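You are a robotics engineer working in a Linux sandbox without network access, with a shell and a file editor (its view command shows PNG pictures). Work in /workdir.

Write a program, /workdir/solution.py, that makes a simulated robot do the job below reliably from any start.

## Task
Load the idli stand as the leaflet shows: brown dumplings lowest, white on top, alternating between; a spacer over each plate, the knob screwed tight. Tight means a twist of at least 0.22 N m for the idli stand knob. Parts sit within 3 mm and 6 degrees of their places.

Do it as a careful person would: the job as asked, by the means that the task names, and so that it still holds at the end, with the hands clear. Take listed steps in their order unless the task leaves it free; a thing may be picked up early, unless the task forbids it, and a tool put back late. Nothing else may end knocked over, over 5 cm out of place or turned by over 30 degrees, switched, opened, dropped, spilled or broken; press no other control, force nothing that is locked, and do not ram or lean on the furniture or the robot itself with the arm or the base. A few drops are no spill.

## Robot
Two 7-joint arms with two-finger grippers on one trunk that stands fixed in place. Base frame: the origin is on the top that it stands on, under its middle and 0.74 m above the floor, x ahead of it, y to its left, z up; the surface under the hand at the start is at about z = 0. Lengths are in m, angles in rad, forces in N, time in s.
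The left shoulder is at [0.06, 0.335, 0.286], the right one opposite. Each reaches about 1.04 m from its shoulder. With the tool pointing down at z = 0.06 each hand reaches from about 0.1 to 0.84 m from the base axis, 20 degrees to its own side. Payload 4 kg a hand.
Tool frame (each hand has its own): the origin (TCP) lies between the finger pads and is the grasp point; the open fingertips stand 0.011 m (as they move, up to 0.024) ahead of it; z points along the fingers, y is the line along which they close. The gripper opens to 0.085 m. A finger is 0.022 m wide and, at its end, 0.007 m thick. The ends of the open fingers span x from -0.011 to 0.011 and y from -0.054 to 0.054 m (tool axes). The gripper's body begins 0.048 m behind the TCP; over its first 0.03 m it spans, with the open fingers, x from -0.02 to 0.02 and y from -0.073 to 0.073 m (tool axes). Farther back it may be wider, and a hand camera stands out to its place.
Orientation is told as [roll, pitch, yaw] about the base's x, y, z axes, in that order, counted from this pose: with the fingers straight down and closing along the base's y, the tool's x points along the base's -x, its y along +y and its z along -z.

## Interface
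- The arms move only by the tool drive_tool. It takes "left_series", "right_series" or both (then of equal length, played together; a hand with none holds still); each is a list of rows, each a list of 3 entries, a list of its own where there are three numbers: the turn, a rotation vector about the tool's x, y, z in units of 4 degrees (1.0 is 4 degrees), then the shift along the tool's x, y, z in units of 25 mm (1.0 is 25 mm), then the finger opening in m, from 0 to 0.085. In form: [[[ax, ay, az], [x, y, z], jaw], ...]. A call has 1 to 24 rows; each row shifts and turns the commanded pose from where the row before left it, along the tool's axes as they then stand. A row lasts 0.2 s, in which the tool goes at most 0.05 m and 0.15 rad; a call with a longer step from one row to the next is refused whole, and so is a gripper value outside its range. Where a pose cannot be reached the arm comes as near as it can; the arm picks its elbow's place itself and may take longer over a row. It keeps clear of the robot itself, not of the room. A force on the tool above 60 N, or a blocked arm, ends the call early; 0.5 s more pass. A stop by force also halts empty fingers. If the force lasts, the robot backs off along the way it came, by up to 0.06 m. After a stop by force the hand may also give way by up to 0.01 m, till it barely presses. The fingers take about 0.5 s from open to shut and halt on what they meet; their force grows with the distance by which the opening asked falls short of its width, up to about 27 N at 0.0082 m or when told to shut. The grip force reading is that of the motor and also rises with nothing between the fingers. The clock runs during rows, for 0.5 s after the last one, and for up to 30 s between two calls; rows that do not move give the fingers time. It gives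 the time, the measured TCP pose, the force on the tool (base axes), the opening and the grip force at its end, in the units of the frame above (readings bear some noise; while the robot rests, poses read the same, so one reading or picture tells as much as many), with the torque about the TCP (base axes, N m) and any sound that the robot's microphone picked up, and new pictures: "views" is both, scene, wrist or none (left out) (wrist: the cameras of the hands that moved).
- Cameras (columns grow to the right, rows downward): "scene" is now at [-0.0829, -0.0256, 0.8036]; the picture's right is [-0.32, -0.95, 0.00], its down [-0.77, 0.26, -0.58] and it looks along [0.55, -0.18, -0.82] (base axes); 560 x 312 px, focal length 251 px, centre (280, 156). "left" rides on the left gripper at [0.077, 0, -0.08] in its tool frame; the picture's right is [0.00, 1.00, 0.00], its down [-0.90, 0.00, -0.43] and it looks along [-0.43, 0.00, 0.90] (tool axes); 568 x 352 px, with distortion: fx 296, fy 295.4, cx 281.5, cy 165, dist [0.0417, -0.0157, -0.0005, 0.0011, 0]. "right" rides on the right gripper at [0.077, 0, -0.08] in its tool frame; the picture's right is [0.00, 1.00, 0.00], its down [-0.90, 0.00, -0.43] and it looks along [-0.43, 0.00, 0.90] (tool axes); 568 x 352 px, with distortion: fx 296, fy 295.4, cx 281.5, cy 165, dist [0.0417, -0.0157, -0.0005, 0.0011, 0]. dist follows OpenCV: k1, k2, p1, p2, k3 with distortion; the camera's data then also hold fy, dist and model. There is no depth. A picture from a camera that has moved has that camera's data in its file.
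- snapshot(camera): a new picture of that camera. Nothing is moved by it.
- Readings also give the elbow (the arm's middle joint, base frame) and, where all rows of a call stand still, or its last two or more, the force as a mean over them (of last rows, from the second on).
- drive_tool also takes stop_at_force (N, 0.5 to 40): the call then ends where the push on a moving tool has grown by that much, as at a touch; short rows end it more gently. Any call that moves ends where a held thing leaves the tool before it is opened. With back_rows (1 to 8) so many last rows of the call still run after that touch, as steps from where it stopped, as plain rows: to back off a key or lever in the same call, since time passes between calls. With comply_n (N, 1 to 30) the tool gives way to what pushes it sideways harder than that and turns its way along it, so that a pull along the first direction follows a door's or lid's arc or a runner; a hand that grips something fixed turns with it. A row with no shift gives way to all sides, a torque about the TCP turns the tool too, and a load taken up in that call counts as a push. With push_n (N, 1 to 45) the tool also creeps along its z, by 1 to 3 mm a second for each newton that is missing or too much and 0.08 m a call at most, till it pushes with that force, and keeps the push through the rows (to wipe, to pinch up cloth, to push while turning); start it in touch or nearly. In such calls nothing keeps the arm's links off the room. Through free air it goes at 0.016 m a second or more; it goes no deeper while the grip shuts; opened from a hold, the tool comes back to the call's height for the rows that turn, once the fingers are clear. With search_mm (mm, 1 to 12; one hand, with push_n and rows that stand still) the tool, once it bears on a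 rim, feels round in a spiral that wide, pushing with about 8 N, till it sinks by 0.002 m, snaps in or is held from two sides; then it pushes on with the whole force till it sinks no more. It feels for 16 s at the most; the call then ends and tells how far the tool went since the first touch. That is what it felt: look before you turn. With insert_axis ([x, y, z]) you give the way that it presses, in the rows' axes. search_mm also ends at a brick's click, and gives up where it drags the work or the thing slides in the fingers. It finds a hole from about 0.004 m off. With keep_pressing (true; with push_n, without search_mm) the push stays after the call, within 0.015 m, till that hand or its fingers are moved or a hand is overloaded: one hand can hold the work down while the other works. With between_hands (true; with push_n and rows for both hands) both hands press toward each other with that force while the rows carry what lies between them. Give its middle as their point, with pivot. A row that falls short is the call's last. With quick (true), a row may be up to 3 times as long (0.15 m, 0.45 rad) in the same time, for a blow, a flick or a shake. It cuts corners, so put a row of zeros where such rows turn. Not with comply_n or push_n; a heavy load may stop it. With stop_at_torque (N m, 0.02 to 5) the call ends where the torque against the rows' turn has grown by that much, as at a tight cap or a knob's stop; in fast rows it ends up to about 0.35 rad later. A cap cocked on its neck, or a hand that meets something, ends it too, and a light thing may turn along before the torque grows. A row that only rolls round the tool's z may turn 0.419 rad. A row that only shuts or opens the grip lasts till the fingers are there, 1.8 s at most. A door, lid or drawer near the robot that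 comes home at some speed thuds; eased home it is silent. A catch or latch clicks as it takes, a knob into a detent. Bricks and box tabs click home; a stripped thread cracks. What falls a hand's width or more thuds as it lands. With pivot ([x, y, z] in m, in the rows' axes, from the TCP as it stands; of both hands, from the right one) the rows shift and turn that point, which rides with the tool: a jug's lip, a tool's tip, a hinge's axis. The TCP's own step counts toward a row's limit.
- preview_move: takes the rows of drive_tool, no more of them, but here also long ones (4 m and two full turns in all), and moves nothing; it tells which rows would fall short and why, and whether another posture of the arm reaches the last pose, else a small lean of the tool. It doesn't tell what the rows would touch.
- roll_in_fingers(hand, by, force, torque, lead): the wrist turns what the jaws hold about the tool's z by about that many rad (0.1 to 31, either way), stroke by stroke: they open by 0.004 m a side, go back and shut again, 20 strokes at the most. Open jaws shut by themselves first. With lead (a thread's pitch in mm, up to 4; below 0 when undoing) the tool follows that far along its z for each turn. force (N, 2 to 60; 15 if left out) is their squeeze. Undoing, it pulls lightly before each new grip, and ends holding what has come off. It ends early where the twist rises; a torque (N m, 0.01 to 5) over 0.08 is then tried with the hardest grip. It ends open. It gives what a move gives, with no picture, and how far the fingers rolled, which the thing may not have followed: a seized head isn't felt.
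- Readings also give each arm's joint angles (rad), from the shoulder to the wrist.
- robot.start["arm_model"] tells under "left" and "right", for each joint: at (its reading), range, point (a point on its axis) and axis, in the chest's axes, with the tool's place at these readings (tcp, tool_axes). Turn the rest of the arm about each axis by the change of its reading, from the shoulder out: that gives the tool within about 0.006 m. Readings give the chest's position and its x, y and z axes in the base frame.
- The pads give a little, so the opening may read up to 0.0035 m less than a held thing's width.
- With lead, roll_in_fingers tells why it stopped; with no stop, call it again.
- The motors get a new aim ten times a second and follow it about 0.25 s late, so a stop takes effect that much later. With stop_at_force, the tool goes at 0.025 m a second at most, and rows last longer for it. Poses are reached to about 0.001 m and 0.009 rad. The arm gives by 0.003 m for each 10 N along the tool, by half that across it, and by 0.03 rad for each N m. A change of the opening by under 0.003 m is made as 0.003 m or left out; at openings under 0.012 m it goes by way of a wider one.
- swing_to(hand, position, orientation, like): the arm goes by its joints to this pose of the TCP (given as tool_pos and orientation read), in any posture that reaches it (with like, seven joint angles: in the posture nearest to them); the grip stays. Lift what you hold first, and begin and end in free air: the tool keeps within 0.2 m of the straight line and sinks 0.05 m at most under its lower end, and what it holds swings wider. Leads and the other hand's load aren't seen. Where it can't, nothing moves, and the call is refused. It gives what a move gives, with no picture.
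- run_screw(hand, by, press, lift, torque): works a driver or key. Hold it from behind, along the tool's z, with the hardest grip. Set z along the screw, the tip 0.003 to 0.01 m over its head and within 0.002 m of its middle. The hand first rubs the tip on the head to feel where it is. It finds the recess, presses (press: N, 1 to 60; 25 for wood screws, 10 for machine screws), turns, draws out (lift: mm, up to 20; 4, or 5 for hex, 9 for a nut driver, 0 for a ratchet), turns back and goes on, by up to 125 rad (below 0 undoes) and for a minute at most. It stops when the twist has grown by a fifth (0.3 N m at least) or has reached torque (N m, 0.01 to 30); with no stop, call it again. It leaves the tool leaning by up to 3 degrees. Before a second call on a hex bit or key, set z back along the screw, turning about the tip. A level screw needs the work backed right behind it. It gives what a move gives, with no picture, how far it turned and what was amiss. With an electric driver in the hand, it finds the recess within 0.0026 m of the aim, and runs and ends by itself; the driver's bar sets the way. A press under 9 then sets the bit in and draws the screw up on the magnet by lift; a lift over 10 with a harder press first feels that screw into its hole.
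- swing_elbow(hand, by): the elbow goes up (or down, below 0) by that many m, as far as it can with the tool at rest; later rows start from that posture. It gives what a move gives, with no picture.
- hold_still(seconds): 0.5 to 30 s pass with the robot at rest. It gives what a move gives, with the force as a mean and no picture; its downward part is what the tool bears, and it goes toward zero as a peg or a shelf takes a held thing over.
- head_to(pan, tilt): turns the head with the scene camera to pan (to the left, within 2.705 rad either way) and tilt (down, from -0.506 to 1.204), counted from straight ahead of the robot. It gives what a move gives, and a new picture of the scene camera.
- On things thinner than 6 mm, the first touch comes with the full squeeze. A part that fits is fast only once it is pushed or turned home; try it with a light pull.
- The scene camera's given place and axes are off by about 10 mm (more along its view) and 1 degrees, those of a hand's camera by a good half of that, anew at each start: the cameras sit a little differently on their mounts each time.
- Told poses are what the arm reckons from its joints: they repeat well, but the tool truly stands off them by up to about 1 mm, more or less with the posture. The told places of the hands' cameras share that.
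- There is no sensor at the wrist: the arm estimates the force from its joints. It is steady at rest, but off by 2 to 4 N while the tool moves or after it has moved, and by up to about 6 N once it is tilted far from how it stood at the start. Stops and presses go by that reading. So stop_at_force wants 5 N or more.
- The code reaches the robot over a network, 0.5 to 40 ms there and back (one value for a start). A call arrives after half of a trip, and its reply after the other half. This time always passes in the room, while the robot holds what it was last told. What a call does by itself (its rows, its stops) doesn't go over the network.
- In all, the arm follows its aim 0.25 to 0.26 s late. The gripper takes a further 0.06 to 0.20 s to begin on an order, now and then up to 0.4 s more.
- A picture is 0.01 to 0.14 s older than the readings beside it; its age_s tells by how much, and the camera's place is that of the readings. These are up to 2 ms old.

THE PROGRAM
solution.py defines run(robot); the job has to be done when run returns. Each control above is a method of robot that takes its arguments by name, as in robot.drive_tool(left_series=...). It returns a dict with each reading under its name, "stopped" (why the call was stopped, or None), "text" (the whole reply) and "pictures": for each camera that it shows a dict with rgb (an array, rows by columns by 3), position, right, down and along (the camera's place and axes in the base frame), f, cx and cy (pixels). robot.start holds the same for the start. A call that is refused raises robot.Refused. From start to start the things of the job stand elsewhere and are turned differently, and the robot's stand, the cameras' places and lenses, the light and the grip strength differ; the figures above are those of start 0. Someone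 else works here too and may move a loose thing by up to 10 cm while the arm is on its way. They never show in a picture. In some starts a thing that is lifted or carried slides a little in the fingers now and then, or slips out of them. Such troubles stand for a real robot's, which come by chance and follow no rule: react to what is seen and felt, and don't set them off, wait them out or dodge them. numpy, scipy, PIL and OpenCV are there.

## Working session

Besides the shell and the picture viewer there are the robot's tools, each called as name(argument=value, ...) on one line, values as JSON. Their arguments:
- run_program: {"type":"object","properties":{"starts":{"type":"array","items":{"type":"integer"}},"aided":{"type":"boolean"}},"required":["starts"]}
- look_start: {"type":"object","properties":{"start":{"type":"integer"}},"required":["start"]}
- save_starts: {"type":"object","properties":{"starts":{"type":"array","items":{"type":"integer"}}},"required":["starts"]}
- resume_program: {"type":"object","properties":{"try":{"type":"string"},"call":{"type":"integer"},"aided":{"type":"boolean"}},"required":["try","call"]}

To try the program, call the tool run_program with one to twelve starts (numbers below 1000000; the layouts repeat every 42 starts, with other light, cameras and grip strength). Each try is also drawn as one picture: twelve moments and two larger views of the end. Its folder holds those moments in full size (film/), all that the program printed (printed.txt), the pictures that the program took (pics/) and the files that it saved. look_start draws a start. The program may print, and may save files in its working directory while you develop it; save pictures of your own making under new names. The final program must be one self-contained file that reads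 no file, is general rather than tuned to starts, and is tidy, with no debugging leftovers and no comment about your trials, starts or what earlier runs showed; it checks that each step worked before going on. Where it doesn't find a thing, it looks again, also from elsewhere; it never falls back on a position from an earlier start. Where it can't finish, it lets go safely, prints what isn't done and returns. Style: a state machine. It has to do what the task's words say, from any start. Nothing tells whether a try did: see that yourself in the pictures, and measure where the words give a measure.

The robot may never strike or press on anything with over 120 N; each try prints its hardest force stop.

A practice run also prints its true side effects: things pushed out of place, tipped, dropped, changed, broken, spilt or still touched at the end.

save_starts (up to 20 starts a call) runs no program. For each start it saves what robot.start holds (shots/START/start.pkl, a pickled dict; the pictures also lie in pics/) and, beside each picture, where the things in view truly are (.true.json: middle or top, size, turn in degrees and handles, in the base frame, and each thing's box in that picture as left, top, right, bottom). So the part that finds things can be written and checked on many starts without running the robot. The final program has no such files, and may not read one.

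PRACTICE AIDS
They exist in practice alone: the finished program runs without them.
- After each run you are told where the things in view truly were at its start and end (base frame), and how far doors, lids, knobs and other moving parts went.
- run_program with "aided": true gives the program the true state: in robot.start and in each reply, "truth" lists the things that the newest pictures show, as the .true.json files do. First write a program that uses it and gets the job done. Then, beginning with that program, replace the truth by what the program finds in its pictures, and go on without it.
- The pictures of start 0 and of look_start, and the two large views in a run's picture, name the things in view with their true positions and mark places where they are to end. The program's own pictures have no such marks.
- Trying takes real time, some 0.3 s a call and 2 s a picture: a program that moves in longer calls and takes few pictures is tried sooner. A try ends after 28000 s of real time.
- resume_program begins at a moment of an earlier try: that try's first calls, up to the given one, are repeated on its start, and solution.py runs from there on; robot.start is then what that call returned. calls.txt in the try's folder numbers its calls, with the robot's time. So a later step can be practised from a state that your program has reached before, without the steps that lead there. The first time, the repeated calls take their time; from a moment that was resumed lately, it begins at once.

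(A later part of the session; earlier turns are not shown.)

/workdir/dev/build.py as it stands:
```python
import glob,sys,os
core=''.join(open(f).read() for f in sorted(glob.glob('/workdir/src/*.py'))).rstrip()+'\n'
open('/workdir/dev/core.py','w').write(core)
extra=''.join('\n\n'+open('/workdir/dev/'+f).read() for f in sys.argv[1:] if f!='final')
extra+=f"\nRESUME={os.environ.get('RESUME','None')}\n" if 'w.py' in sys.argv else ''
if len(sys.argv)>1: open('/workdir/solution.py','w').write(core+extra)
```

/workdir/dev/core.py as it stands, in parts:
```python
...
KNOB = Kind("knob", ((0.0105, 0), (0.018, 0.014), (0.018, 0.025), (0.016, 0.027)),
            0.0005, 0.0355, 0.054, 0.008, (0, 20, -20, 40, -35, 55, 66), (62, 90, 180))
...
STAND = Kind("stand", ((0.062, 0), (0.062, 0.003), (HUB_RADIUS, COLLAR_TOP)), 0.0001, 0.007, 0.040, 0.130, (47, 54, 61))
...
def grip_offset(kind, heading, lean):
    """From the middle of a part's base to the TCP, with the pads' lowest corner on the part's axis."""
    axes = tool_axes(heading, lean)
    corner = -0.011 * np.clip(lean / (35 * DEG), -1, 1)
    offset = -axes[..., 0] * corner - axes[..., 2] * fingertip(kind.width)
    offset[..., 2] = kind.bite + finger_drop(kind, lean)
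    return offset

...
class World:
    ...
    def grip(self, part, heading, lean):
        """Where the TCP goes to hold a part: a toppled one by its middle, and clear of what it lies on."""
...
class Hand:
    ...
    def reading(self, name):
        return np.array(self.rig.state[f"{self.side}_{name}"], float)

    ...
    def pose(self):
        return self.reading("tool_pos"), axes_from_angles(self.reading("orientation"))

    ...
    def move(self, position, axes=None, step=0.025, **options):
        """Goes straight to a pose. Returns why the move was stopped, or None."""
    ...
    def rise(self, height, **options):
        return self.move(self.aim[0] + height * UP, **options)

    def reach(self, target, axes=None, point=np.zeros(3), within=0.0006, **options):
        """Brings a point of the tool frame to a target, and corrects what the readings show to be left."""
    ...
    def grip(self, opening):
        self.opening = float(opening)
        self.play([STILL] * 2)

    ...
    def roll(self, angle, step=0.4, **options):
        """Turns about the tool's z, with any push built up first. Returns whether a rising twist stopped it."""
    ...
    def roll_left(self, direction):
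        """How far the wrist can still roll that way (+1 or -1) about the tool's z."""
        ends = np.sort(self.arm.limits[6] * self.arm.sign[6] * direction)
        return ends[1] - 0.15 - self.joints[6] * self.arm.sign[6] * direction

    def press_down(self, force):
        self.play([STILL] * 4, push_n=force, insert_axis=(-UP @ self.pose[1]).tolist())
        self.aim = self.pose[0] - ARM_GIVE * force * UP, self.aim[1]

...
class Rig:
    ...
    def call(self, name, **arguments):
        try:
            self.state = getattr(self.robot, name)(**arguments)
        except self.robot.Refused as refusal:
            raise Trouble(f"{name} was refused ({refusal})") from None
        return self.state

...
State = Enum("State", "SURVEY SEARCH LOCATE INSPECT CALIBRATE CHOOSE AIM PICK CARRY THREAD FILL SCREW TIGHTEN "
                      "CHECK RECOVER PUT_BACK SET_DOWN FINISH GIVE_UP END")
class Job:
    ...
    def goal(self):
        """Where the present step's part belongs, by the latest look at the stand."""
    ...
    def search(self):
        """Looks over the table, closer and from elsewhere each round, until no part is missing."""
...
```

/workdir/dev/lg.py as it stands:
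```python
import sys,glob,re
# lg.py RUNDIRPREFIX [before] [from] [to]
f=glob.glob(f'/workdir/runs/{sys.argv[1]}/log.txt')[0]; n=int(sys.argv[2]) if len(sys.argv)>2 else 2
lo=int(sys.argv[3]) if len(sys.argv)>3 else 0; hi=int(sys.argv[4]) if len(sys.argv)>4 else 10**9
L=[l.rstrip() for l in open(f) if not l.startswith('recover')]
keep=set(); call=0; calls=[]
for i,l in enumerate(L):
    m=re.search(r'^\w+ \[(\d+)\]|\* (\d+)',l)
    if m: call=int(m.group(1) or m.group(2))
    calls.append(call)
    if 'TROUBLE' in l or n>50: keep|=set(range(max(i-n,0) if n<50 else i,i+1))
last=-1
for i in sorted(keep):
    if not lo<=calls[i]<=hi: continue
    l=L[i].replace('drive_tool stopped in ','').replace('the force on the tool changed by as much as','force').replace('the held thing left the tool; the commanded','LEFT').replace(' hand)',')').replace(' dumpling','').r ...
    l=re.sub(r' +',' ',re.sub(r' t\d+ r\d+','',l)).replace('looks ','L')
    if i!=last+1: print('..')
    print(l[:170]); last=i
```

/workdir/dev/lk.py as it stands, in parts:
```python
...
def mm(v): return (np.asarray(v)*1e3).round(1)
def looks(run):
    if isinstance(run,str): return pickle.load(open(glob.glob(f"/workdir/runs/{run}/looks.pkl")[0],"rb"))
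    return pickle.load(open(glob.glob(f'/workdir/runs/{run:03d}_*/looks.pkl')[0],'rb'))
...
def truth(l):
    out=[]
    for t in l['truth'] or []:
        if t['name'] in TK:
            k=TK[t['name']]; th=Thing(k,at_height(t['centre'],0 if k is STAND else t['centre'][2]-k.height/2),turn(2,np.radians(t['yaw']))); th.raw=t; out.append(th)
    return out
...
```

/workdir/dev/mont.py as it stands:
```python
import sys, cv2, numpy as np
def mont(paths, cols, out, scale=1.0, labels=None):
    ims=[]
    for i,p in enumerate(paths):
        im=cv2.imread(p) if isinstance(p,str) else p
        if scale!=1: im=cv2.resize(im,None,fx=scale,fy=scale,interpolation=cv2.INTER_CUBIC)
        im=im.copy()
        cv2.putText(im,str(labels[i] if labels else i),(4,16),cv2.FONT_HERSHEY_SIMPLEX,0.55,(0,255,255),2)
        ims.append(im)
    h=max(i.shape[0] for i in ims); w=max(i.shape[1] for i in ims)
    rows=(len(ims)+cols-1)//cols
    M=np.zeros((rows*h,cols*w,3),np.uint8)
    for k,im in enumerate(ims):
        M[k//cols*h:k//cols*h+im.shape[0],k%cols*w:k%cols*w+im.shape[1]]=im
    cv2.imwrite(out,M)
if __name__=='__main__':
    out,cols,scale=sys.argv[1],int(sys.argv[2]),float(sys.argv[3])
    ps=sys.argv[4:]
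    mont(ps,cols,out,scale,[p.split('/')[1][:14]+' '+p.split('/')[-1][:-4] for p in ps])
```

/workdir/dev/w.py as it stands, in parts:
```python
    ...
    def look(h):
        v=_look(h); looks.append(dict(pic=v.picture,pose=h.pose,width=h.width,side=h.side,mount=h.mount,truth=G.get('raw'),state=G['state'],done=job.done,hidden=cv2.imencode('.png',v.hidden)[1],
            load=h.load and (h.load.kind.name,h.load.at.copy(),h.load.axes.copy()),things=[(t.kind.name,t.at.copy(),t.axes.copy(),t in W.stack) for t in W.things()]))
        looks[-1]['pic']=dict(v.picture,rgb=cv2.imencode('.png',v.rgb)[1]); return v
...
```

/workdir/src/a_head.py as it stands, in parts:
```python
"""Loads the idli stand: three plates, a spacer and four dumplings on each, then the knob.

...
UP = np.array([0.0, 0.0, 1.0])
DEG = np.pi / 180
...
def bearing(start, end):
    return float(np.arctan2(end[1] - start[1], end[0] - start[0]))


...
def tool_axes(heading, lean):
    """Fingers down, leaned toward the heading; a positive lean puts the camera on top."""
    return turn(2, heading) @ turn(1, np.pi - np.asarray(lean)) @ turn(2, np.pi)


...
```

View /workdir/dev/m1.png

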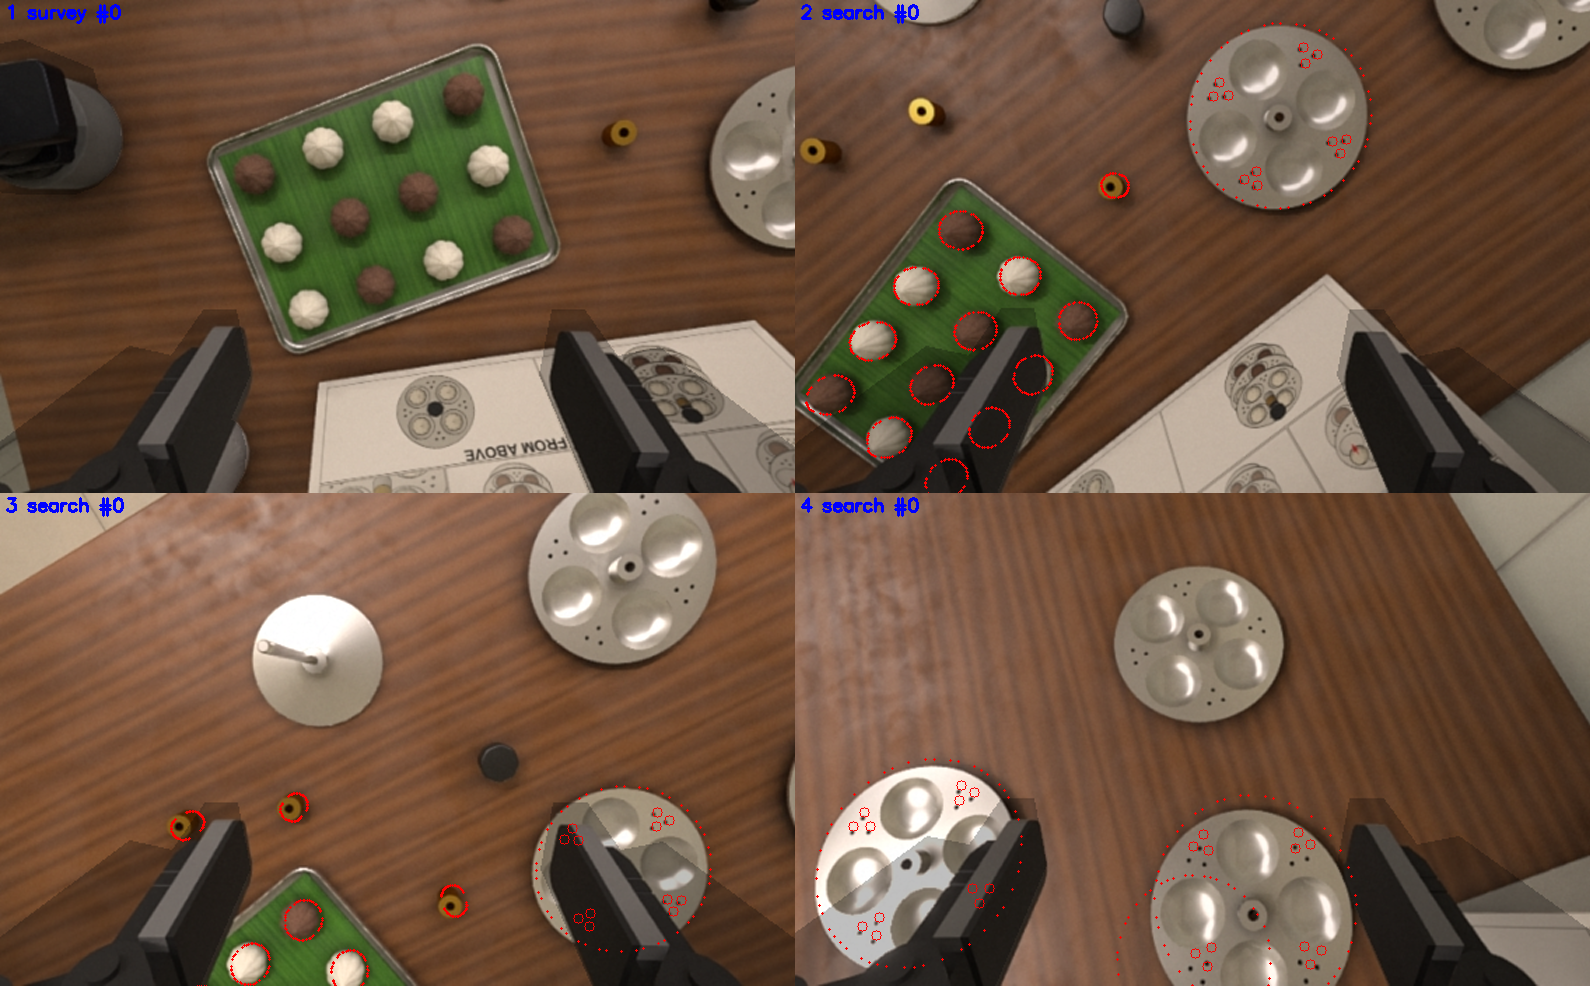

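```bash
cd /workdir/dev; ./py lg.py 061_start91 99 440 560 | cut -c1-170
```

```text
..
 * 445 row 2 (right): force [359.5 181.3 164.7] F [0.8, 0.9, 2.5] Tz 0.26 w 0.0213 20.0
..
check [448] L93-93 goal-truth [-0.2 -0.6 0. ] top [-0.2 -0.6 -0. ] yaw-0.0 
choose [449] L94-93 #14 white right lean 10/10 cost 3.0 from [263.9 -74.5 4. ] to [310.9 191.5 112. ] -> PICK
 part err [-0. -0.6 -0.5] 
 hold 0.0344 0.7
 load 95 True before [-0.2 -0.3 -0.5] tilt1/1 after [-0.1 -0.5 -0. ] tilt1/1 w 0.0344 0.3
carry [459] L95-95 top err [ 0.4 -0.8 -0. ] yaw-0.1 
 seen off [-1.5 -0.7] 1.7 sup 1.00 shown 0.96 pleats 0.30
check [470] L97-97 goal-truth [1.3 0.5 0.5] top [ 0.2 -0.6 -0. ] yaw-0.1 INWELL 1.5
choose [471] L98-97 #15 white right lean -20/-20 cost 3.5 from [ 269.3 -142.4 4. ] to [353. 141.6 112. ] -> PICK
 part err [-141.7 54.2 -0.5] 
 * 481 row 7 (right): LEFT [ 270.5 -141.8 36.5] F [0.0, 0.4, 3.9] Tz -0.1 w 0.0348 1.5
 hold 0.0344 1.3
 load 99 True before [ 43.6 -49.9 81.5] after [ 43.5 -50.5 80.5] w 0.0344 0.6
carry [484] L99-99 top err [-0.6 0.3 -0. ] yaw-0.2 
 seen off [-0.1 -0.5] 0.5 sup 0.95 shown 0.85 pleats 0.40
check [493] L101-101 goal-truth [ 30.3 -15.9 44.5] top [-0.6 -0.1 -0. ] yaw-0.1 
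choose [494] L102-101 #16 white right lean 10/10 cost 3.4 from [ 412.5 -196.5 4. ] to [402.2 183.8 112. ] -> PICK
 part err [ 0.3 -0.2 -0.5] 
 hold 0.0348 0.5
 load 103 True before [ 0.2 -0.1 0.2] after [0.3 0.1 0.7] w 0.0348 0.2
carry [505] L103-103 top err [-0.1 -0.7 -0. ] yaw-0.1 
 seen off [-0.4 0.1] 0.4 sup 1.00 shown 1.00 pleats 0.35
check [513] L105-105 goal-truth [-0.3 -0.6 -0.5] top [-0.1 -0.6 -0. ] yaw-0.1 INWELL 0.2
choose [514] L106-105 #17 white right lean 10/10 cost 3.4 from [ 343.6 -203.8 4. ] to [360.9 233.2 112. ] -> PICK
 part err [ 21.6 -361.3 -64.5] 
 hold 0.0344 1.0
 load 107 True before [-42.3 50.1 80.4] after [-41.8 49.4 81.7] w 0.0344 1.0
carry [525] L107-107 top err [-0.5 -0.9 -0. ] yaw-0.1 
 seen off [-1.2 -0.1] 1.2 sup 1.00 shown 0.94 pleats 0.43
check [534] L109-109 goal-truth [-42.4 48.8 -0.5] top [-0.6 -1. -0. ] yaw-0.1 
choose [535] L110-109 #18 knob right lean 0/0 cost 1.6 from [132.5 163. 0. ] to [356.4 187. 154. ] -> PICK
 part err n/a
 hold 0.0352 19.5
 load 111 True before n/a after n/a w 0.0352 19.6
carry [543] L111-111 top err [-0.4 -1. -0. ] yaw-0.1 
 * 552 row 5 (right): force [356.4 186.9 193.4] F [0.2, 1.1, 2.7] Tz 0.03 w 0.0348 19.6
screw [546] L112-112 2nd top err [ 1.2 4. -0. ] yaw1.9 
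 hold 0.0355 19.8
 hold 0.0355 20.1
 hold 0.0355 20.0
 hold 0.0355 19.7
 hold 0.0352 19.8
 hold 0.0355 19.5
 hold 0.0355 20.0
 hold 0.0355 19.9
..
tighten [558] L113-112
```

```bash
cd /workdir/dev; grep -h -B7 "has to be set right" ../runs/061*/log.txt | grep -v "^choose\|hold\|^--\|part err" | sed 's/ dumpling//; s/tilt0\/0//g' | cut -c1-150
```

```text
inspect [414] looks 89-91 t846 r808 white [ 394.5 -105.2   16. ] [-0.5 -0.2 -0.5] 
   load 93 True before [ 0.2  0.5 -0.2]  after [-0.9  0.4  0.1]  w 0.0339 0.5
carry [434] looks 93-93 t886 r834 top err [-1.7  0.1 -0. ] yaw0.1 
   seen off [-0.1 -1.9] 2.0 sup 1.00 shown 1.00 pleats 0.47
check [443] looks 95-95 TROUBLE brown of tier 1 has to be set right []
   load 103 True before [ 0.5 -0.4  0. ] yaw-0.1  after [-1.1 -0.5 -0.3] yaw-0.2 tilt1/0 w 0.0216 33.9
carry [481] looks 102-103 t952 r891 top err [-2.3 -0.7 -0. ] yaw-0.2 
     * 488 drive_tool stopped in row 6 (right hand): the force on the tool changed by as much as   [547.2 -74.8 190.6] F [-0.9, -1.6, -1.4] Tz -0.12 w
     * 490 drive_tool stopped in row 14 (right hand): the force on the tool changed by as much as  [547.7 -74.7 105.7] F [-0.1, -0.8, 1.7] Tz 0.1 w 0.
thread [486] looks 104-103 t965 r899 plate/spacer [547.5 -75.5 227.7]
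check [493] looks 104-104 TROUBLE plate of tier 2 has to be set right []
calibrate [134] looks 28-35 t331 r330 
   load 37 True before [-0.5  0.5  0.2]  after [-0.2  0.7 -0.8]  w 0.0344 0.5
carry [167] looks 37-37 t354 r350 top err [-0.6  0.9 -0. ] yaw0.4 
   seen off [-0.1  2.2] 2.2 sup 1.00 shown 1.00 pleats 0.53
check [177] looks 39-39 TROUBLE brown of tier 1 has to be set right []
search [259] looks 49-49 t457 r447 lacking [0, 0, 0, 0, 0]
   load 51 True before [-0.  -0.2 -0.1]  after [-0.6 -0.2 -0.6]  w 0.0345 0.5
carry [274] looks 51-51 t490 r466 top err [-0.3 -0.   0. ] yaw0.3 
   seen off [-1.9  0. ] 1.9 sup 1.00 shown 1.00 pleats 0.25
check [283] looks 53-53 TROUBLE white of tier 2 has to be set right []
check [482] looks 85-85 t834 r751 goal-truth [ 11.9 -32.1  43.5]  top [ 0.9  0.7 -0. ] yaw-0.5 
   load 87 True before [-15.6 -31.4 124.5]  after [-14.6 -29.3 124.2]  w 0.0333 1.4
carry [494] looks 87-87 t869 r773 top err [-0.1  1.4 -0. ] yaw-0.5 
   seen off [ 0.2 -1.9] 1.9 sup 1.00 shown 1.00 pleats 0.43
check [507] looks 89-89 TROUBLE white of tier 3 has to be set right []
     * 311 drive_tool stopped in row 8 (right hand): the held thing left the tool; the commanded   [ 227.7 -587.1   36. ] F [-1.3, 3.0, 0.6] Tz -0.16 
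   load 59 True before [ 0.7  0.2 -0.1]  after [0.4 0.2 0.1]  w 0.0346 0.4
carry [314] looks 59-59 t563 r548 top err [-0.2 -0.4  0. ] yaw-0.4 
   seen off [ 1.8 -0.2] 1.8 sup 1.00 shown 1.00 pleats 0.42
check [323] looks 61-61 TROUBLE brown of tier 2 has to be set right []
     * 440 drive_tool stopped in row 8 (right hand): the held thing left the tool; the commanded   [ 235.  -452.7   37.1] F [-1.2, 0.0, 1.9] Tz 0.1 w 
   load 79 True before [ 0.2 -1.   0.2]  after [ 0.2 -1.5 -0.2]  w 0.0346 0.3
carry [443] looks 79-79 t741 r712 top err [ 0.  -0.3 -0. ] yaw-0.0 
   seen off [-2.  0.] 2.0 sup 0.92 shown 1.00 pleats 0.39
check [451] looks 81-81 TROUBLE white of tier 3 has to be set right []
check [283] looks 65-65 t546 r558 goal-truth [-0.6 -0.3 -0.5]  top [ 0.  -1.2  0. ] yaw0.3  INWELL 1.3
   load 67 True before [-0.1 -0.1  0.4]  after [-0.7 -0.4 -0.4]  w 0.0344 0.3
carry [294] looks 67-67 t569 r574 top err [-0.9 -0.3  0. ] yaw0.3 
   seen off [-1.8 -0.7] 2.0 sup 1.00 shown 0.88 pleats 0.43
check [302] looks 69-69 TROUBLE brown of tier 2 has to be set right []
check [318] looks 63-63 t633 r546 goal-truth [-0.3 -0.9 -0.5]  top [ 0.6 -0.   0. ] yaw-0.1  INWELL 1.3
   load 65 True before [ 0.4 -0.2 -0.1]  after [ 0.3  0.5 -0.9]  w 0.0344 1.2
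carry [334] looks 65-65 t667 r566 top err [ 0.6 -0.   0. ] yaw-0.1 
   seen off [-1.7 -1. ] 2.0 sup 1.00 shown 1.00 pleats 0.50
check [346] looks 67-67 TROUBLE brown of tier 2 has to be set right []
     * 360 drive_tool stopped in row 8 (left hand): the held thing left the tool; the commanded p  [ 274.9 -292.4  104.8] F [1.9, 0.3, -3.0] Tz -0.26 
   load 69 False before [  3.    1.  118.8]  after [  3.    1.  118.8]  w 0.0337 0.0
carry [365] looks 69-69 TROUBLE the brown does not sit in the fingers as it did []
   load 70 False before [  4.    1.4 129.4]  after [  4.    1.4 129.4]  w 0.0337 0.1
recover [367] looks 70-70 t714 r601 
   seen off [-2.7 -2.6] 3.7 sup 1.00 shown 1.00 pleats 0.70
check [375] looks 71-71 TROUBLE brown of tier 2 has to be set right []
     * 448 drive_tool stopped in row 3 (right hand): the force on the tool changed by as much as   [ 311.1 -252.2  201.8] F [1.1, 0.1, -0.5] Tz -0.2 w
     * 454 drive_tool stopped in row 3 (right hand): the force on the tool changed by as much as   [ 311.1 -253.   201.1] F [1.6, 1.2, -2.2] Tz -0.37 
     * 460 drive_tool stopped in row 3 (right hand): the force on the tool changed by as much as   [ 312.1 -253.1  202.2] F [1.5, 2.0, 2.7] Tz -0.16 w
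     * 464 drive_tool stopped in row 6 (right hand): the force on the tool changed by as much as   [ 310.2 -252.7  191.4] F [0.5, 0.7, 1.4] Tz -0.19 w
     * 470 drive_tool stopped in row 6 (right hand): the force on the tool changed by as much as   [ 309.7 -252.6  191.1] F [1.4, 1.3, 1.3] Tz -0.19 w
     * 478 drive_tool stopped in row 6 (right hand): the force on the tool changed by as much as   [ 310.5 -252.8  149.8] F [0.9, 2.6, 1.7] Tz -0.27 w
thread [442] looks 84-83 t858 r717 plate/spacer [ 310.5 -252.5  228.5]
check [481] looks 84-84 TROUBLE plate of tier 3 has to be set right []
```

```bash
cd /workdir/dev; tail -14 ../runs/061_start91/log.txt | cut -c1-220; ./py lk.py 061_start91 109 111 112 113; cat > t1.py <<'E'
from lk import *
ls=looks('061_start91')
for i in (109,110,111,112,113):
    print(i,[(t.kind.name[:5],mm(t.at).tolist(),t.raw['tilt'],t.raw['yaw']) for t in truth(ls[i]) if t.at[2]>0.1 or t.kind is STAND])
E
./py t1.py
```

```text
   hold 0.0355 20.1
   hold 0.0355 20.0
   hold 0.0355 19.7
   hold 0.0352 19.8
   hold 0.0355 19.5
   hold 0.0355 20.0
   hold 0.0355 19.9
     * 615 drive_tool stopped in row 13 (right hand): the torque grew by the amount asked; the co  [357.3 189.3 150. ] F [-0.4, -2.2, 3.6] Tz -0.03 w 0.0333 14.5
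   hold 0.0355 19.5
     * 620 drive_tool stopped in row 7 (right hand): the torque grew by the amount asked; the com  [356.8 189.7 183.3] F [0.9, 0.2, 2.9] Tz -0.06 w 0.0355 19.9
tighten [558] looks 113-112 t1202 r1098 
check [623] looks 113-113 t1202 r1099 goal-truth n/a top [-0.5 -1.4 -0. ] yaw-0.3 tilt0/0
choose [624] looks 114-113 t1202 r1099 #19 knob right lean 0/0 cost 1.6 from [135.4 162.5   0. ] to [356.4 187.  154. ] -> FINISH
finish [624] looks 114-113 t1207 r1100 
109 [('stand', [357.0, 188.0, 0.0], 0, -171.0), ('space', [357.0, 188.0, 136.0], 0, 108.0), ('white', [310.0, 191.0, 112.5], 0, 29.0), ('white', [403.0, 184.0, 112.5], 0, 155.0), ('plate', [357.0, 188.0, 110.0], 0, -50.0)]
110 [('stand', [357.0, 188.0, 0.0], 0, -171.0), ('space', [357.0, 188.0, 136.0], 0, 108.0), ('white', [310.0, 191.0, 112.5], 0, 29.0), ('white', [403.0, 184.0, 112.5], 0, 155.0), ('plate', [357.0, 188.0, 110.0], 0, -50.0)]
111 [('stand', [357.0, 188.0, 0.0], 0, -171.0), ('space', [357.0, 188.0, 136.0], 0, 108.0), ('white', [310.0, 191.0, 112.5], 0, 29.0), ('white', [403.0, 184.0, 112.5], 0, 155.0), ('plate', [357.0, 188.0, 110.0], 0, -50.0)]
112 [('stand', [357.0, 188.0, 0.0], 0, -171.0), ('space', [357.0, 188.0, 136.0], 0, 108.0), ('white', [310.0, 191.0, 112.5], 0, 29.0), ('white', [403.0, 184.0, 112.5], 0, 155.0), ('plate', [357.0, 188.0, 110.0], 0, -50.0)]
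113 [('stand', [357.0, 189.0, 0.0], 0, -175.0), ('space', [357.0, 189.0, 136.0], 0, 104.0), ('white', [308.0, 196.0, 111.5], 0, 2.0), ('white', [410.0, 181.0, 114.5], 21, 112.0), ('plate', [357.0, 189.0, 110.0], 0, -54.0)]
```

View /workdir/dev/m1.png

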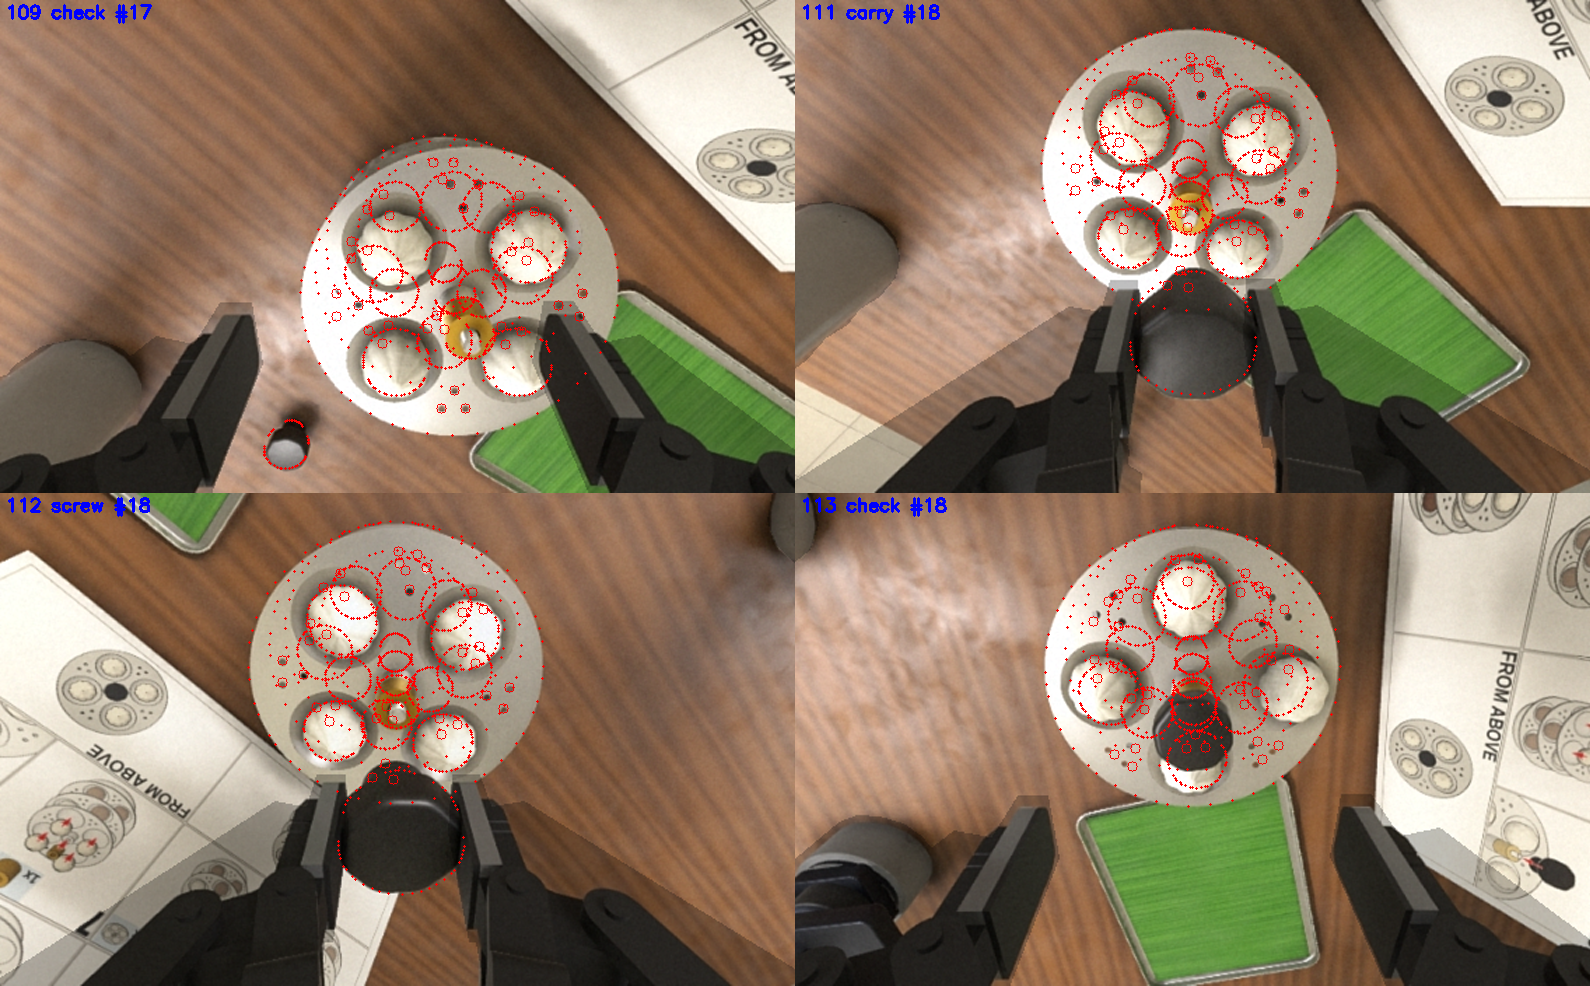

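```bash
cd /workdir/dev; cat > u9.py <<'E'
import glob,re
rows=[]
for f in sorted(glob.glob('/workdir/runs/04[2-9]*/log.txt')+glob.glob('/workdir/runs/0[5-9]*/log.txt')):
    L=open(f).read().split('\n'); out=[]; g=None;n=0
    for l in L:
        if l.startswith('screw'): n=0
        if l.startswith('   hold'): g=float(l.split()[2]); n+=1
        if 'torque grew' in l:
            z=re.search(r'\[([^\]]*)\] F',l).group(1).split()[2]; out.append((n,re.search(r'row (\d+)',l).group(1),z,l.split()[-2]))
    if out: rows.append((g,f.split('/')[3],out))
for r in sorted(rows): print(*r)
E
./py u9.py; grep -n "roll\|push" ../runs/061_start91/calls.txt | tail -5 | cut -c1-250; tail -12 ../runs/061_start91/calls.txt | cut -c1-200
```

```text
19.2 047_start23 [(3, '20', '187.6', '0.0353'), (7, '21', '184.6', '0.0357'), (9, '9', '171.4', '0.0357'), (10, '7', '186.6', '0.0357')]
19.5 061_start91 [(8, '13', '150.', '0.0333'), (9, '7', '183.3', '0.0355')]
21.7 042_start1 [(7, '14', '174.5', '0.0356'), (8, '8', '184.5', '0.0356')]
22.3 060_start64 [(8, '6', '185.2', '0.0356'), (9, '7', '186.2', '0.0356')]
22.6 061_start93 [(7, '22', '155.1', '0.036'), (8, '8', '183.6', '0.0355')]
23.2 047_start46 [(7, '14', '186.5', '0.0355'), (8, '7', '188.8', '0.0355')]
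24.0 061_start86 [(7, '9', '187.5', '0.0357'), (8, '7', '188.4', '0.0357')]
24.3 061_start89 [(7, '12', '175.3', '0.0353'), (8, '7', '185.4', '0.0357')]
24.9 043_start48 [(7, '13', '180.3', '0.0356'), (8, '7', '186.1', '0.0356')]
25.2 042_start9 [(7, '12', '188.5', '0.0356'), (8, '7', '188.2', '0.0356')]
25.9 042_start10 [(6, '23', '185.3', '0.0357'), (7, '7', '187.6', '0.0357')]
26.1 055_start69 [(7, '14', '187.8', '0.0355'), (8, '7', '188.7', '0.0355')]
26.6 055_start62 [(7, '17', '182.4', '0.0355'), (8, '7', '188.1', '0.0355')]
26.9 055_start70 [(5, '15', '187.5', '0.0353'), (9, '15', '179.5', '0.0356'), (10, '7', '187.8', '0.0356')]
27.3 043_start54 [(7, '6', '188.2', '0.0356'), (8, '9', '185.', '0.0356')]
27.3 061_start95 [(7, '7', '187.9', '0.0359'), (8, '7', '187.9', '0.0355')]
27.5 055_start47 [(7, '10', '184.7', '0.0355'), (8, '6', '189.5', '0.0355')]
27.7 043_start53 [(7, '7', '188.1', '0.0356'), (8, '7', '187.8', '0.0356')]
27.7 055_start67 [(8, '8', '186.', '0.0356'), (9, '6', '188.7', '0.0356')]
28.4 047_start29 [(6, '13', '188.1', '0.0353'), (9, '10', '188.9', '0.0356'), (10, '7', '188.7', '0.0356')]
28.5 061_start87 [(7, '13', '187.7', '0.0356'), (8, '6', '188.6', '0.0356')]
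29.2 055_start57 [(7, '12', '186.9', '0.0355'), (8, '7', '188.8', '0.0355')]
30.5 047_start17 [(7, '12', '188.2', '0.0357'), (8, '6', '188.6', '0.0357')]
31.8 054_start19 [(7, '21', '186.7', '0.0356'), (8, '6', '188.4', '0.0356')]
32.2 043_start45 [(8, '11', '187.6', '0.0356'), (9, '7', '189.', '0.0356')]
32.7 061_start85 [(7, '13', '188.1', '0.0357'), (8, '6', '188.6', '0.0357')]
33.5 055_start68 [(7, '17', '188.', '0.0352'), (8, '6', '188.4', '0.0355')]
33.5 061_start84 [(7, '12', '188.2', '0.0355'), (8, '6', '189.1', '0.0355')]
35.1 055_start60 [(7, '14', '187.3', '0.0356'), (8, '7', '187.8', '0.0356')]
35.7 061_start90 [(7, '13', '188.2', '0.0356'), (8, '6', '188.2', '0.0356')]
36.8 043_start44 [(8, '11', '188.', '0.0356'), (9, '6', '189.', '0.0356')]
37.0 061_start92 [(7, '16', '187.6', '0.0356'), (8, '6', '188.5', '0.0356')]
37.2 047_start50 [(7, '19', '188.6', '0.0356'), (8, '6', '187.9', '0.0356')]
37.9 055_start63 [(7, '6', '188.6', '0.0355'), (8, '6', '188.3', '0.0355')]
40.1 055_start58 [(7, '12', '187.8', '0.0355'), (8, '7', '189.1', '0.036')]
40.7 047_start13 [(5, '6', '189.8', '0.0357'), (9, '7', '188.8', '0.0357'), (10, '6', '189.', '0.0357')]
40.8 042_start7 [(7, '9', '188.3', '0.0357'), (8, '6', '188.5', '0.0357')]
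41.0 055_start66 [(6, '22', '187.5', '0.0357'), (7, '6', '189.1', '0.0357')]
42.1 047_start14 [(7, '8', '188.2', '0.0356'), (8, '6', '188.3', '0.0356')]
42.6 043_start42 [(7, '9', '188.4', '0.0356'), (8, '7', '189.', '0.036')]
615 1192.2 s drive_tool
616 1192.9 s drive_tool
617 1194.2 s drive_tool
618 1195.2 s drive_tool
619 1197.0 s drive_tool
620 1198.9 s drive_tool
621 1200.0 s drive_tool
622 1201.2 s drive_tool
623 1202.3 s drive_tool
624 1202.3 s snapshot
625 1205.0 s swing_to
626 1207.3 s swing_to
```

```bash
cd /workdir/dev; cat > pre2.py <<'E'
def probe(job,L,G,mm):
    h=job.hand; seat=job.goal().at+0.004*UP+grip_offset(KNOB,0.,0.)
    def T():
        r=[t for t in G['raw'] if t['name'] in('idli stand foot','idli stand knob')]
        return [(t['name'][-4:],t['yaw'],mm(t['centre']).tolist()) for t in r]
    def regrip(back):
        h.move(h.pose[0]); h.grip(KNOB.clear)
        if back: h.roll(-h.roll_left(-1))
        h.reach(seat,tool_axes(bearing((0,0),h.pose[1][:,0]),0.0),within=0.001); h.grip(0.0)
    def rep(tag): print(tag,'z',mm(h.pose[0])[2],'Fz',h.reading('ft_force')[2],'Tz',h.reading('wrist_torque')[2],'yaw %.0f'%(bearing((0,0),h.pose[1][:,0])/DEG),'w',h.width,h.reading('grasp_force'))
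    h.opening=0.0
    for n in range(10):
        regrip(True); rep('gripped'); h.press_down(12); rep('  pressed')
        s=h.roll(h.roll_left(1),step=0.3,stop_at_torque=0.4); rep(f'  rolled {s}')
        if s: break
    for P in (0,6,12,18):
        regrip(True); h.rig.call('snapshot',camera=h.side) if 0 else h.look(); print('P',P,T()); rep('gripped')
        if P: h.press_down(P); rep('  pressed')
        for k in range(3):
            h.roll(0.2,step=0.05); rep('  rolled')
        h.look(); print('   ',T())
    h.move(h.pose[0]); h.grip(KNOB.clear); h.rise(0.07); h.look()
    job.tighten=lambda: State.END
E
RESUME="('061_start91',112,'TIGHTEN','right','probe(job,L,G,mm)')" ./py build.py w.py pre2.py; sed -n 556,560p ../runs/061_start91/calls.txt
```

```text
556 1028.0 s drive_tool
557 1028.7 s drive_tool
558 1029.4 s drive_tool
559 1030.1 s drive_tool
560 1032.7 s drive_tool
```

resume_program(try="061_start91", call=558, aided=true)

```text
start 91: the program ran to its end; ended at 1204 s after 112 calls; force stops 0; side effects: none; picture: runs/062_start91/film.png
truly, at the start (base frame, m): idli stand foot middle [0.357, 0.189, 0.081], turned -171.0 degrees; idli plate middle [0.225, 0.401, 0.013], turned -89.0 degrees; brass spacer middle [-0.005, 0.121, 0.009], turned 167.0 degrees; ragi dumpling middle [0.256, -0.007, 0.021], turned -84.0 degrees; ragi dumpling middle [0.331, -0.068, 0.021], turned -47.0 degrees; ragi dumpling middle [0.405, -0.129, 0.021], turned -10.0 degrees; ragi dumpling middle [0.276, -0.21, 0.021], turned 27.0 degrees; idli plate middle [0.42, 0.38, 0.013], turned -70.0 degrees; brass spacer middle [0.124, 0.107, 0.009], turned 66.0 degrees; ragi dumpling middle [0.392, 0.007, 0.021], turned 64.0 degrees; rice dumpling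 middle [0.263, -0.074, 0.021], turned 101.0 degrees; ragi dumpling middle [0.337, -0.135, 0.021], turned 138.0 degrees; rice dumpling middle [0.411, -0.197, 0.021], turned 175.0 degrees; idli plate middle [0.184, 0.666, 0.013], turned -101.0 degrees; brass spacer middle [0.173, 0.043, 0.009], turned 159.0 degrees; rice dumpling middle [0.324, 0.0, 0.021], turned -148.0 degrees
truly, at the end (base frame, m): idli stand foot middle [0.356, 0.186, 0.081], turned 150.0 degrees; idli plate middle [0.356, 0.185, 0.079], turned -136.0 degrees; brass spacer middle [0.356, 0.185, 0.145], turned 68.0 degrees; ragi dumpling middle [0.321, 0.153, 0.04], turned 5.0 degrees; ragi dumpling middle [0.387, 0.153, 0.04], turned 1.0 degrees; ragi dumpling middle [0.355, 0.14, 0.084], turned -131.0 degrees; idli plate middle [0.356, 0.186, 0.035], turned -91.0 degrees; ragi dumpling middle [0.387, 0.217, 0.04], turned 5.0 degrees; rice dumpling middle [0.322, 0.218, 0.128], turned -11.0 degrees; ragi dumpling middle [0.357, 0.232, 0.084], turned 72.0 degrees; rice dumpling middle [0.387, 0.153, 0.128], turned 115.0 degrees; idli plate middle [0.356, 0.185, 0.123], turned -90.0 degrees; rice dumpling middle [0.309, 0.185, 0.084], turned 172.0 degrees; rice dumpling middle [0.401, 0.184, 0.084], turned -92.0 degrees; rice dumpling middle [0.323, 0.153, 0.128], turned 155.0 degrees; rice dumpling middle [0.387, 0.218, 0.128], turned 74.0 degrees
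z 0.02 yaw -81 w 0.0352 20.1
gripped z 189.8 Fz 3.7 Tz -0.07 yaw -164 w 0.0355 20.2
  pressed z 189.7 Fz 11.5 Tz -0.06 yaw -164 w 0.0355 19.4
  rolled False z 188.3 Fz 9.4 Tz 0.07 yaw -78 w 0.0355 20.1
gripped z 189.3 Fz 3.4 Tz -0.07 yaw -161 w 0.0355 19.3
  pressed z 189.3 Fz 12.2 Tz -0.03 yaw -161 w 0.0355 19.9
  rolled False z 187.8 Fz 8.0 Tz 0.08 yaw -77 w 0.0355 19.7
gripped z 189.3 Fz 3.1 Tz 0.0 yaw -163 w 0.0352 19.2
  pressed z 189.3 Fz 11.5 Tz 0.02 yaw -163 w 0.0352 19.9
  rolled False z 187.6 Fz 9.3 Tz 0.12 yaw -78 w 0.0352 19.7
gripped z 190.8 Fz 3.9 Tz -0.02 yaw -161 w 0.0355 20.0
  pressed z 190.8 Fz 11.5 Tz -0.03 yaw -161 w 0.0355 19.3
  rolled False z 189.3 Fz 9.8 Tz -0.02 yaw -77 w 0.0355 20.1
gripped z 189.3 Fz 2.5 Tz 0.03 yaw -162 w 0.0355 19.8
  pressed z 189.3 Fz 11.7 Tz 0.03 yaw -162 w 0.0355 20.0
  rolled False z 188.1 Fz 9.4 Tz 0.07 yaw -80 w 0.0355 19.6
gripped z 189.3 Fz 3.0 Tz -0.01 yaw -163 w 0.0355 20.2
  pressed z 189.2 Fz 11.8 Tz -0.01 yaw -163 w 0.0355 19.2
  rolled True z 184.0 Fz 2.9 Tz -0.11 yaw 111 w 0.0355 19.8
P 0 [('foot', -176.0, [357.0, 187.0, 81.0])]
gripped z 188.9 Fz 2.9 Tz 0.02 yaw -129 w 0.0355 19.6
  rolled z 188.8 Fz 3.3 Tz 0.17 yaw -140 w 0.0355 20.1
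  rolled z 188.6 Fz 3.4 Tz 0.21 yaw -151 w 0.0355 19.9
  rolled z 188.5 Fz 1.1 Tz 0.3 yaw -163 w 0.0355 19.8
    [('foot', 159.0, [357.0, 187.0, 81.0])]
P 6 [('foot', 159.0, [357.0, 187.0, 81.0])]
gripped z 188.6 Fz 3.7 Tz 0.01 yaw -104 w 0.0355 19.8
  pressed z 188.6 Fz 7.2 Tz 0.04 yaw -104 w 0.0355 19.3
  rolled z 188.1 Fz 5.5 Tz 0.3 yaw -115 w 0.0355 19.8
  rolled z 187.5 Fz 6.1 Tz 0.32 yaw -126 w 0.0355 20.0
  rolled z 187.1 Fz 2.0 Tz 0.2 yaw -138 w 0.0355 19.8
    [('foot', 150.0, [356.0, 186.0, 81.0])]
P 12 [('foot', 150.0, [356.0, 185.0, 81.0])]
gripped z 188.8 Fz 2.5 Tz -0.05 yaw -100 w 0.0355 19.7
  pressed z 188.8 Fz 12.0 Tz 0.0 yaw -100 w 0.0355 20.0
  rolled z 187.4 Fz 8.9 Tz 0.25 yaw -111 w 0.0355 19.8
  rolled z 186.1 Fz 7.7 Tz 0.23 yaw -123 w 0.0355 19.8
  rolled z 185.3 Fz 9.7 Tz 0.2 yaw -134 w 0.0355 19.6
    [('foot', 150.0, [356.0, 185.0, 81.0])]
P 18 [('foot', 150.0, [356.0, 185.0, 81.0])]
gripped z 189.1 Fz 2.7 Tz -0.02 yaw -100 w 0.0355 20.1
  pressed z 189.0 Fz 17.9 Tz -0.02 yaw -100 w 0.0355 19.9
  rolled z 185.8 Fz 11.6 Tz 0.3 yaw -111 w 0.0355 20.1
  rolled z 184.0 Fz 8.6 Tz 0.37 yaw -123 w 0.0355 19.8
  rolled z 182.8 Fz 7.0 Tz 0.28 yaw -134 w 0.0355 19.4
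    [('foot', 150.0, [356.0, 185.0, 81.0])]
tilted []
done 18 troubles 0 real 145
```

```bash
cd /workdir/dev; ./py lg.py 061_start95 99 430 620 | cut -c1-190; echo; ./py lg.py 061_start93 5 | cut -c1-190
```

```text
..
carry [437] L82-83 top err [0.9 0.6 0. ] yaw-0.3 
 * 444 row 6 (right): force [ 311. -253.2 191.2] F [1.1, 1.7, 1.2] Tz -0.2 w 0.0211 27.9
 * 448 row 3 (right): force [ 311.1 -252.2 201.8] F [1.1, 0.1, -0.5] Tz -0.2 w 0.0211 28.2
 * 454 row 3 (right): force [ 311.1 -253. 201.1] F [1.6, 1.2, -2.2] Tz -0.37 w 0.0211 27.6
 * 460 row 3 (right): force [ 312.1 -253.1 202.2] F [1.5, 2.0, 2.7] Tz -0.16 w 0.0211 27.7
 * 464 row 6 (right): force [ 310.2 -252.7 191.4] F [0.5, 0.7, 1.4] Tz -0.19 w 0.0211 27.4
 * 470 row 6 (right): force [ 309.7 -252.6 191.1] F [1.4, 1.3, 1.3] Tz -0.19 w 0.0211 28.3
 * 478 row 6 (right): force [ 310.5 -252.8 149.8] F [0.9, 2.6, 1.7] Tz -0.27 w 0.0211 28.1
thread [442] L84-83 plate/spacer [ 310.5 -252.5 228.5]
check [481] L84-84 TROUBLE plate of tier 3 has to be set right []
choose [485] L85-84 #12 plate right lean 40/40 cost 0.3 from [ 310.4 -258.3 110. ] to [ 310.4 -258.3 110. ] -> AIM
aim [485] L85-85 top err [ 0.6 0.6 -0. ] yaw-0.2 
 part err [ 0.4 0.8 -0. ] yaw-0.3 
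 hold 0.0211 27.7
 load 88 True before [1.1 0.5 0.5] yaw-0.9 after [0.7 0.6 0.1] yaw-0.3 w 0.0211 27.8
carry [497] L87-88 top err [0.6 0.6 0. ] yaw-0.3 
 * 505 row 6 (right): force [ 311.4 -252.8 191.1] F [0.9, 0.5, 0.8] Tz -0.11 w 0.0211 27.9
 * 510 row 6 (right): force [ 311.3 -252.6 150. ] F [1.3, 2.0, 0.8] Tz -0.08 w 0.0211 27.8
thread [503] L89-88 plate/spacer [ 311.2 -252.3 228.5]
check [513] L89-89 goal-truth [ 0.2 1.3 -0. ] yaw0.2 top [ 0.2 1.3 -0. ] yaw0.2 
choose [514] L90-89 #13 spacer left lean 34/34 cost 2.4 from [ 153.9 -396.2 0. ] to [ 310.2 -258.7 136. ] -> PICK
pick [514] L90-89 TROUBLE swing_to was refused (it found no way there; nothing moved) []
choose [521] L90-89 #13 spacer left lean 34/34 cost 2.2 from [ 153.9 -396.2 0. ] to [ 310.2 -258.7 136. ] -> PICK
pick [521] L90-89 TROUBLE swing_to was refused (it found no way there; nothing moved) []
choose [526] L90-89 #13 spacer left lean 34/34 cost 2.5 from [ 153.9 -396.2 0. ] to [ 310.2 -258.7 136. ] -> PICK
pick [526] L90-89 TROUBLE swing_to was refused (it found no way there; nothing moved) []
choose [533] L90-89 #13 spacer left lean 34/34 cost 2.4 from [ 153.9 -396.2 0. ] to [ 310.2 -258.7 136. ] -> PICK
pick [533] L90-89 TROUBLE swing_to was refused (it found no way there; nothing moved) []
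choose [540] L90-89 #13 spacer right lean 47/47 cost 2.9 from [ 153.9 -396.2 0. ] to [ 310.2 -258.7 136. ] -> PICK
 part err [0.3 0.3 0. ] 
 hold 0.0218 28.2
 load 91 True before [0.8 0.1 0.1] after [0.1 0.3 0.1] w 0.0218 27.7
carry [551] L91-91 top err [ 0.2 1.3 -0. ] yaw0.2 
 * 555 row 6 (right): force [ 316.2 -268.1 179. ] F [0.2, 0.0, 0.4] Tz 0.09 w 0.0218 27.6
 * 561 row 3 (right): force [ 315.9 -268. 188.8] F [-0.5, 0.1, -1.0] Tz -0.04 w 0.0218 27.7
 * 566 row 3 (right): force [ 317.2 -266.8 190. ] F [0.7, 0.3, 1.9] Tz 0.08 w 0.0218 27.9
 * 569 row 3 (right): force [ 317.8 -268.8 190.1] F [0.7, 0.1, 2.1] Tz 0.12 w 0.0218 27.6
 * 572 row 3 (right): force [ 315. -267.5 189.2] F [-0.1, 0.3, -0.1] Tz 0.04 w 0.0218 27.4
 * 576 row 5 (right): force [ 316.1 -268.8 178.8] F [0.5, 1.2, 2.3] Tz 0.16 w 0.0218 28.0
 * 584 row 5 (right): force [ 315.7 -269. 178.8] F [0.8, -0.4, 2.5] Tz 0.16 w 0.0218 27.9
 * 590 row 3 (right): force [ 317.2 -269. 189.9] F [0.7, 0.0, -1.6] Tz 0.22 w 0.0218 27.8
 * 595 row 5 (right): force [ 315.8 -269.2 178.9] F [-0.5, 0.0, -2.7] Tz -0.02 w 0.0218 27.6
 * 599 row 5 (right): force [ 314.9 -269.1 178.8] F [0.1, -0.5, 1.9] Tz 0.02 w 0.0218 28.1
 * 607 row 2 (right): force [ 314.8 -268.3 163.3] F [0.8, 0.5, 1.5] Tz 0.04 w 0.0218 28.0
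thread [553] L92-91 plate/spacer [ 315. -268.3 233.1]
check [610] L92-92 goal-truth [0.5 0.1 0. ] top [-0.5 0.1 -0. ] yaw0.2 
choose [611] L93-92 #14 white right lean 10/10 cost 3.3 from [ 460. -480.9 4. ] to [ 309.4 -213.9 112. ] -> PICK
 part err [-13.4 135.8 -0.5] 

..
check [78] L25-25 goal-truth [ 0.4 0.3 -0. ] yaw-0.5 top [ 0.4 0.3 -0. ] yaw-0.5 
choose [79] L26-25 #1 spacer right lean 54/54 cost 5.1 from [236.9 142.8 0. ] to [333.4 128.3 48. ] -> PICK
 part err [1.3 0.4 0. ] 
 hold 0.0216 22.7
 load 27 False before [1.5 0.1 0.3] after [1.5 0.1 0.3] w 0.0216 22.7
carry [91] L27-27 TROUBLE the spacer does not sit in the fingers as it did []
 load 28 True before [1.5 0.2 0.3] after [0.9 1.3 0.3] w 0.0216 22.9
 load 29 False before [ 1. 0.7 -0.2] after [ 1. 0.7 -0.2] w 0.0216 22.6
carry [97] L29-29 TROUBLE the spacer does not sit in the fingers as it did []
```

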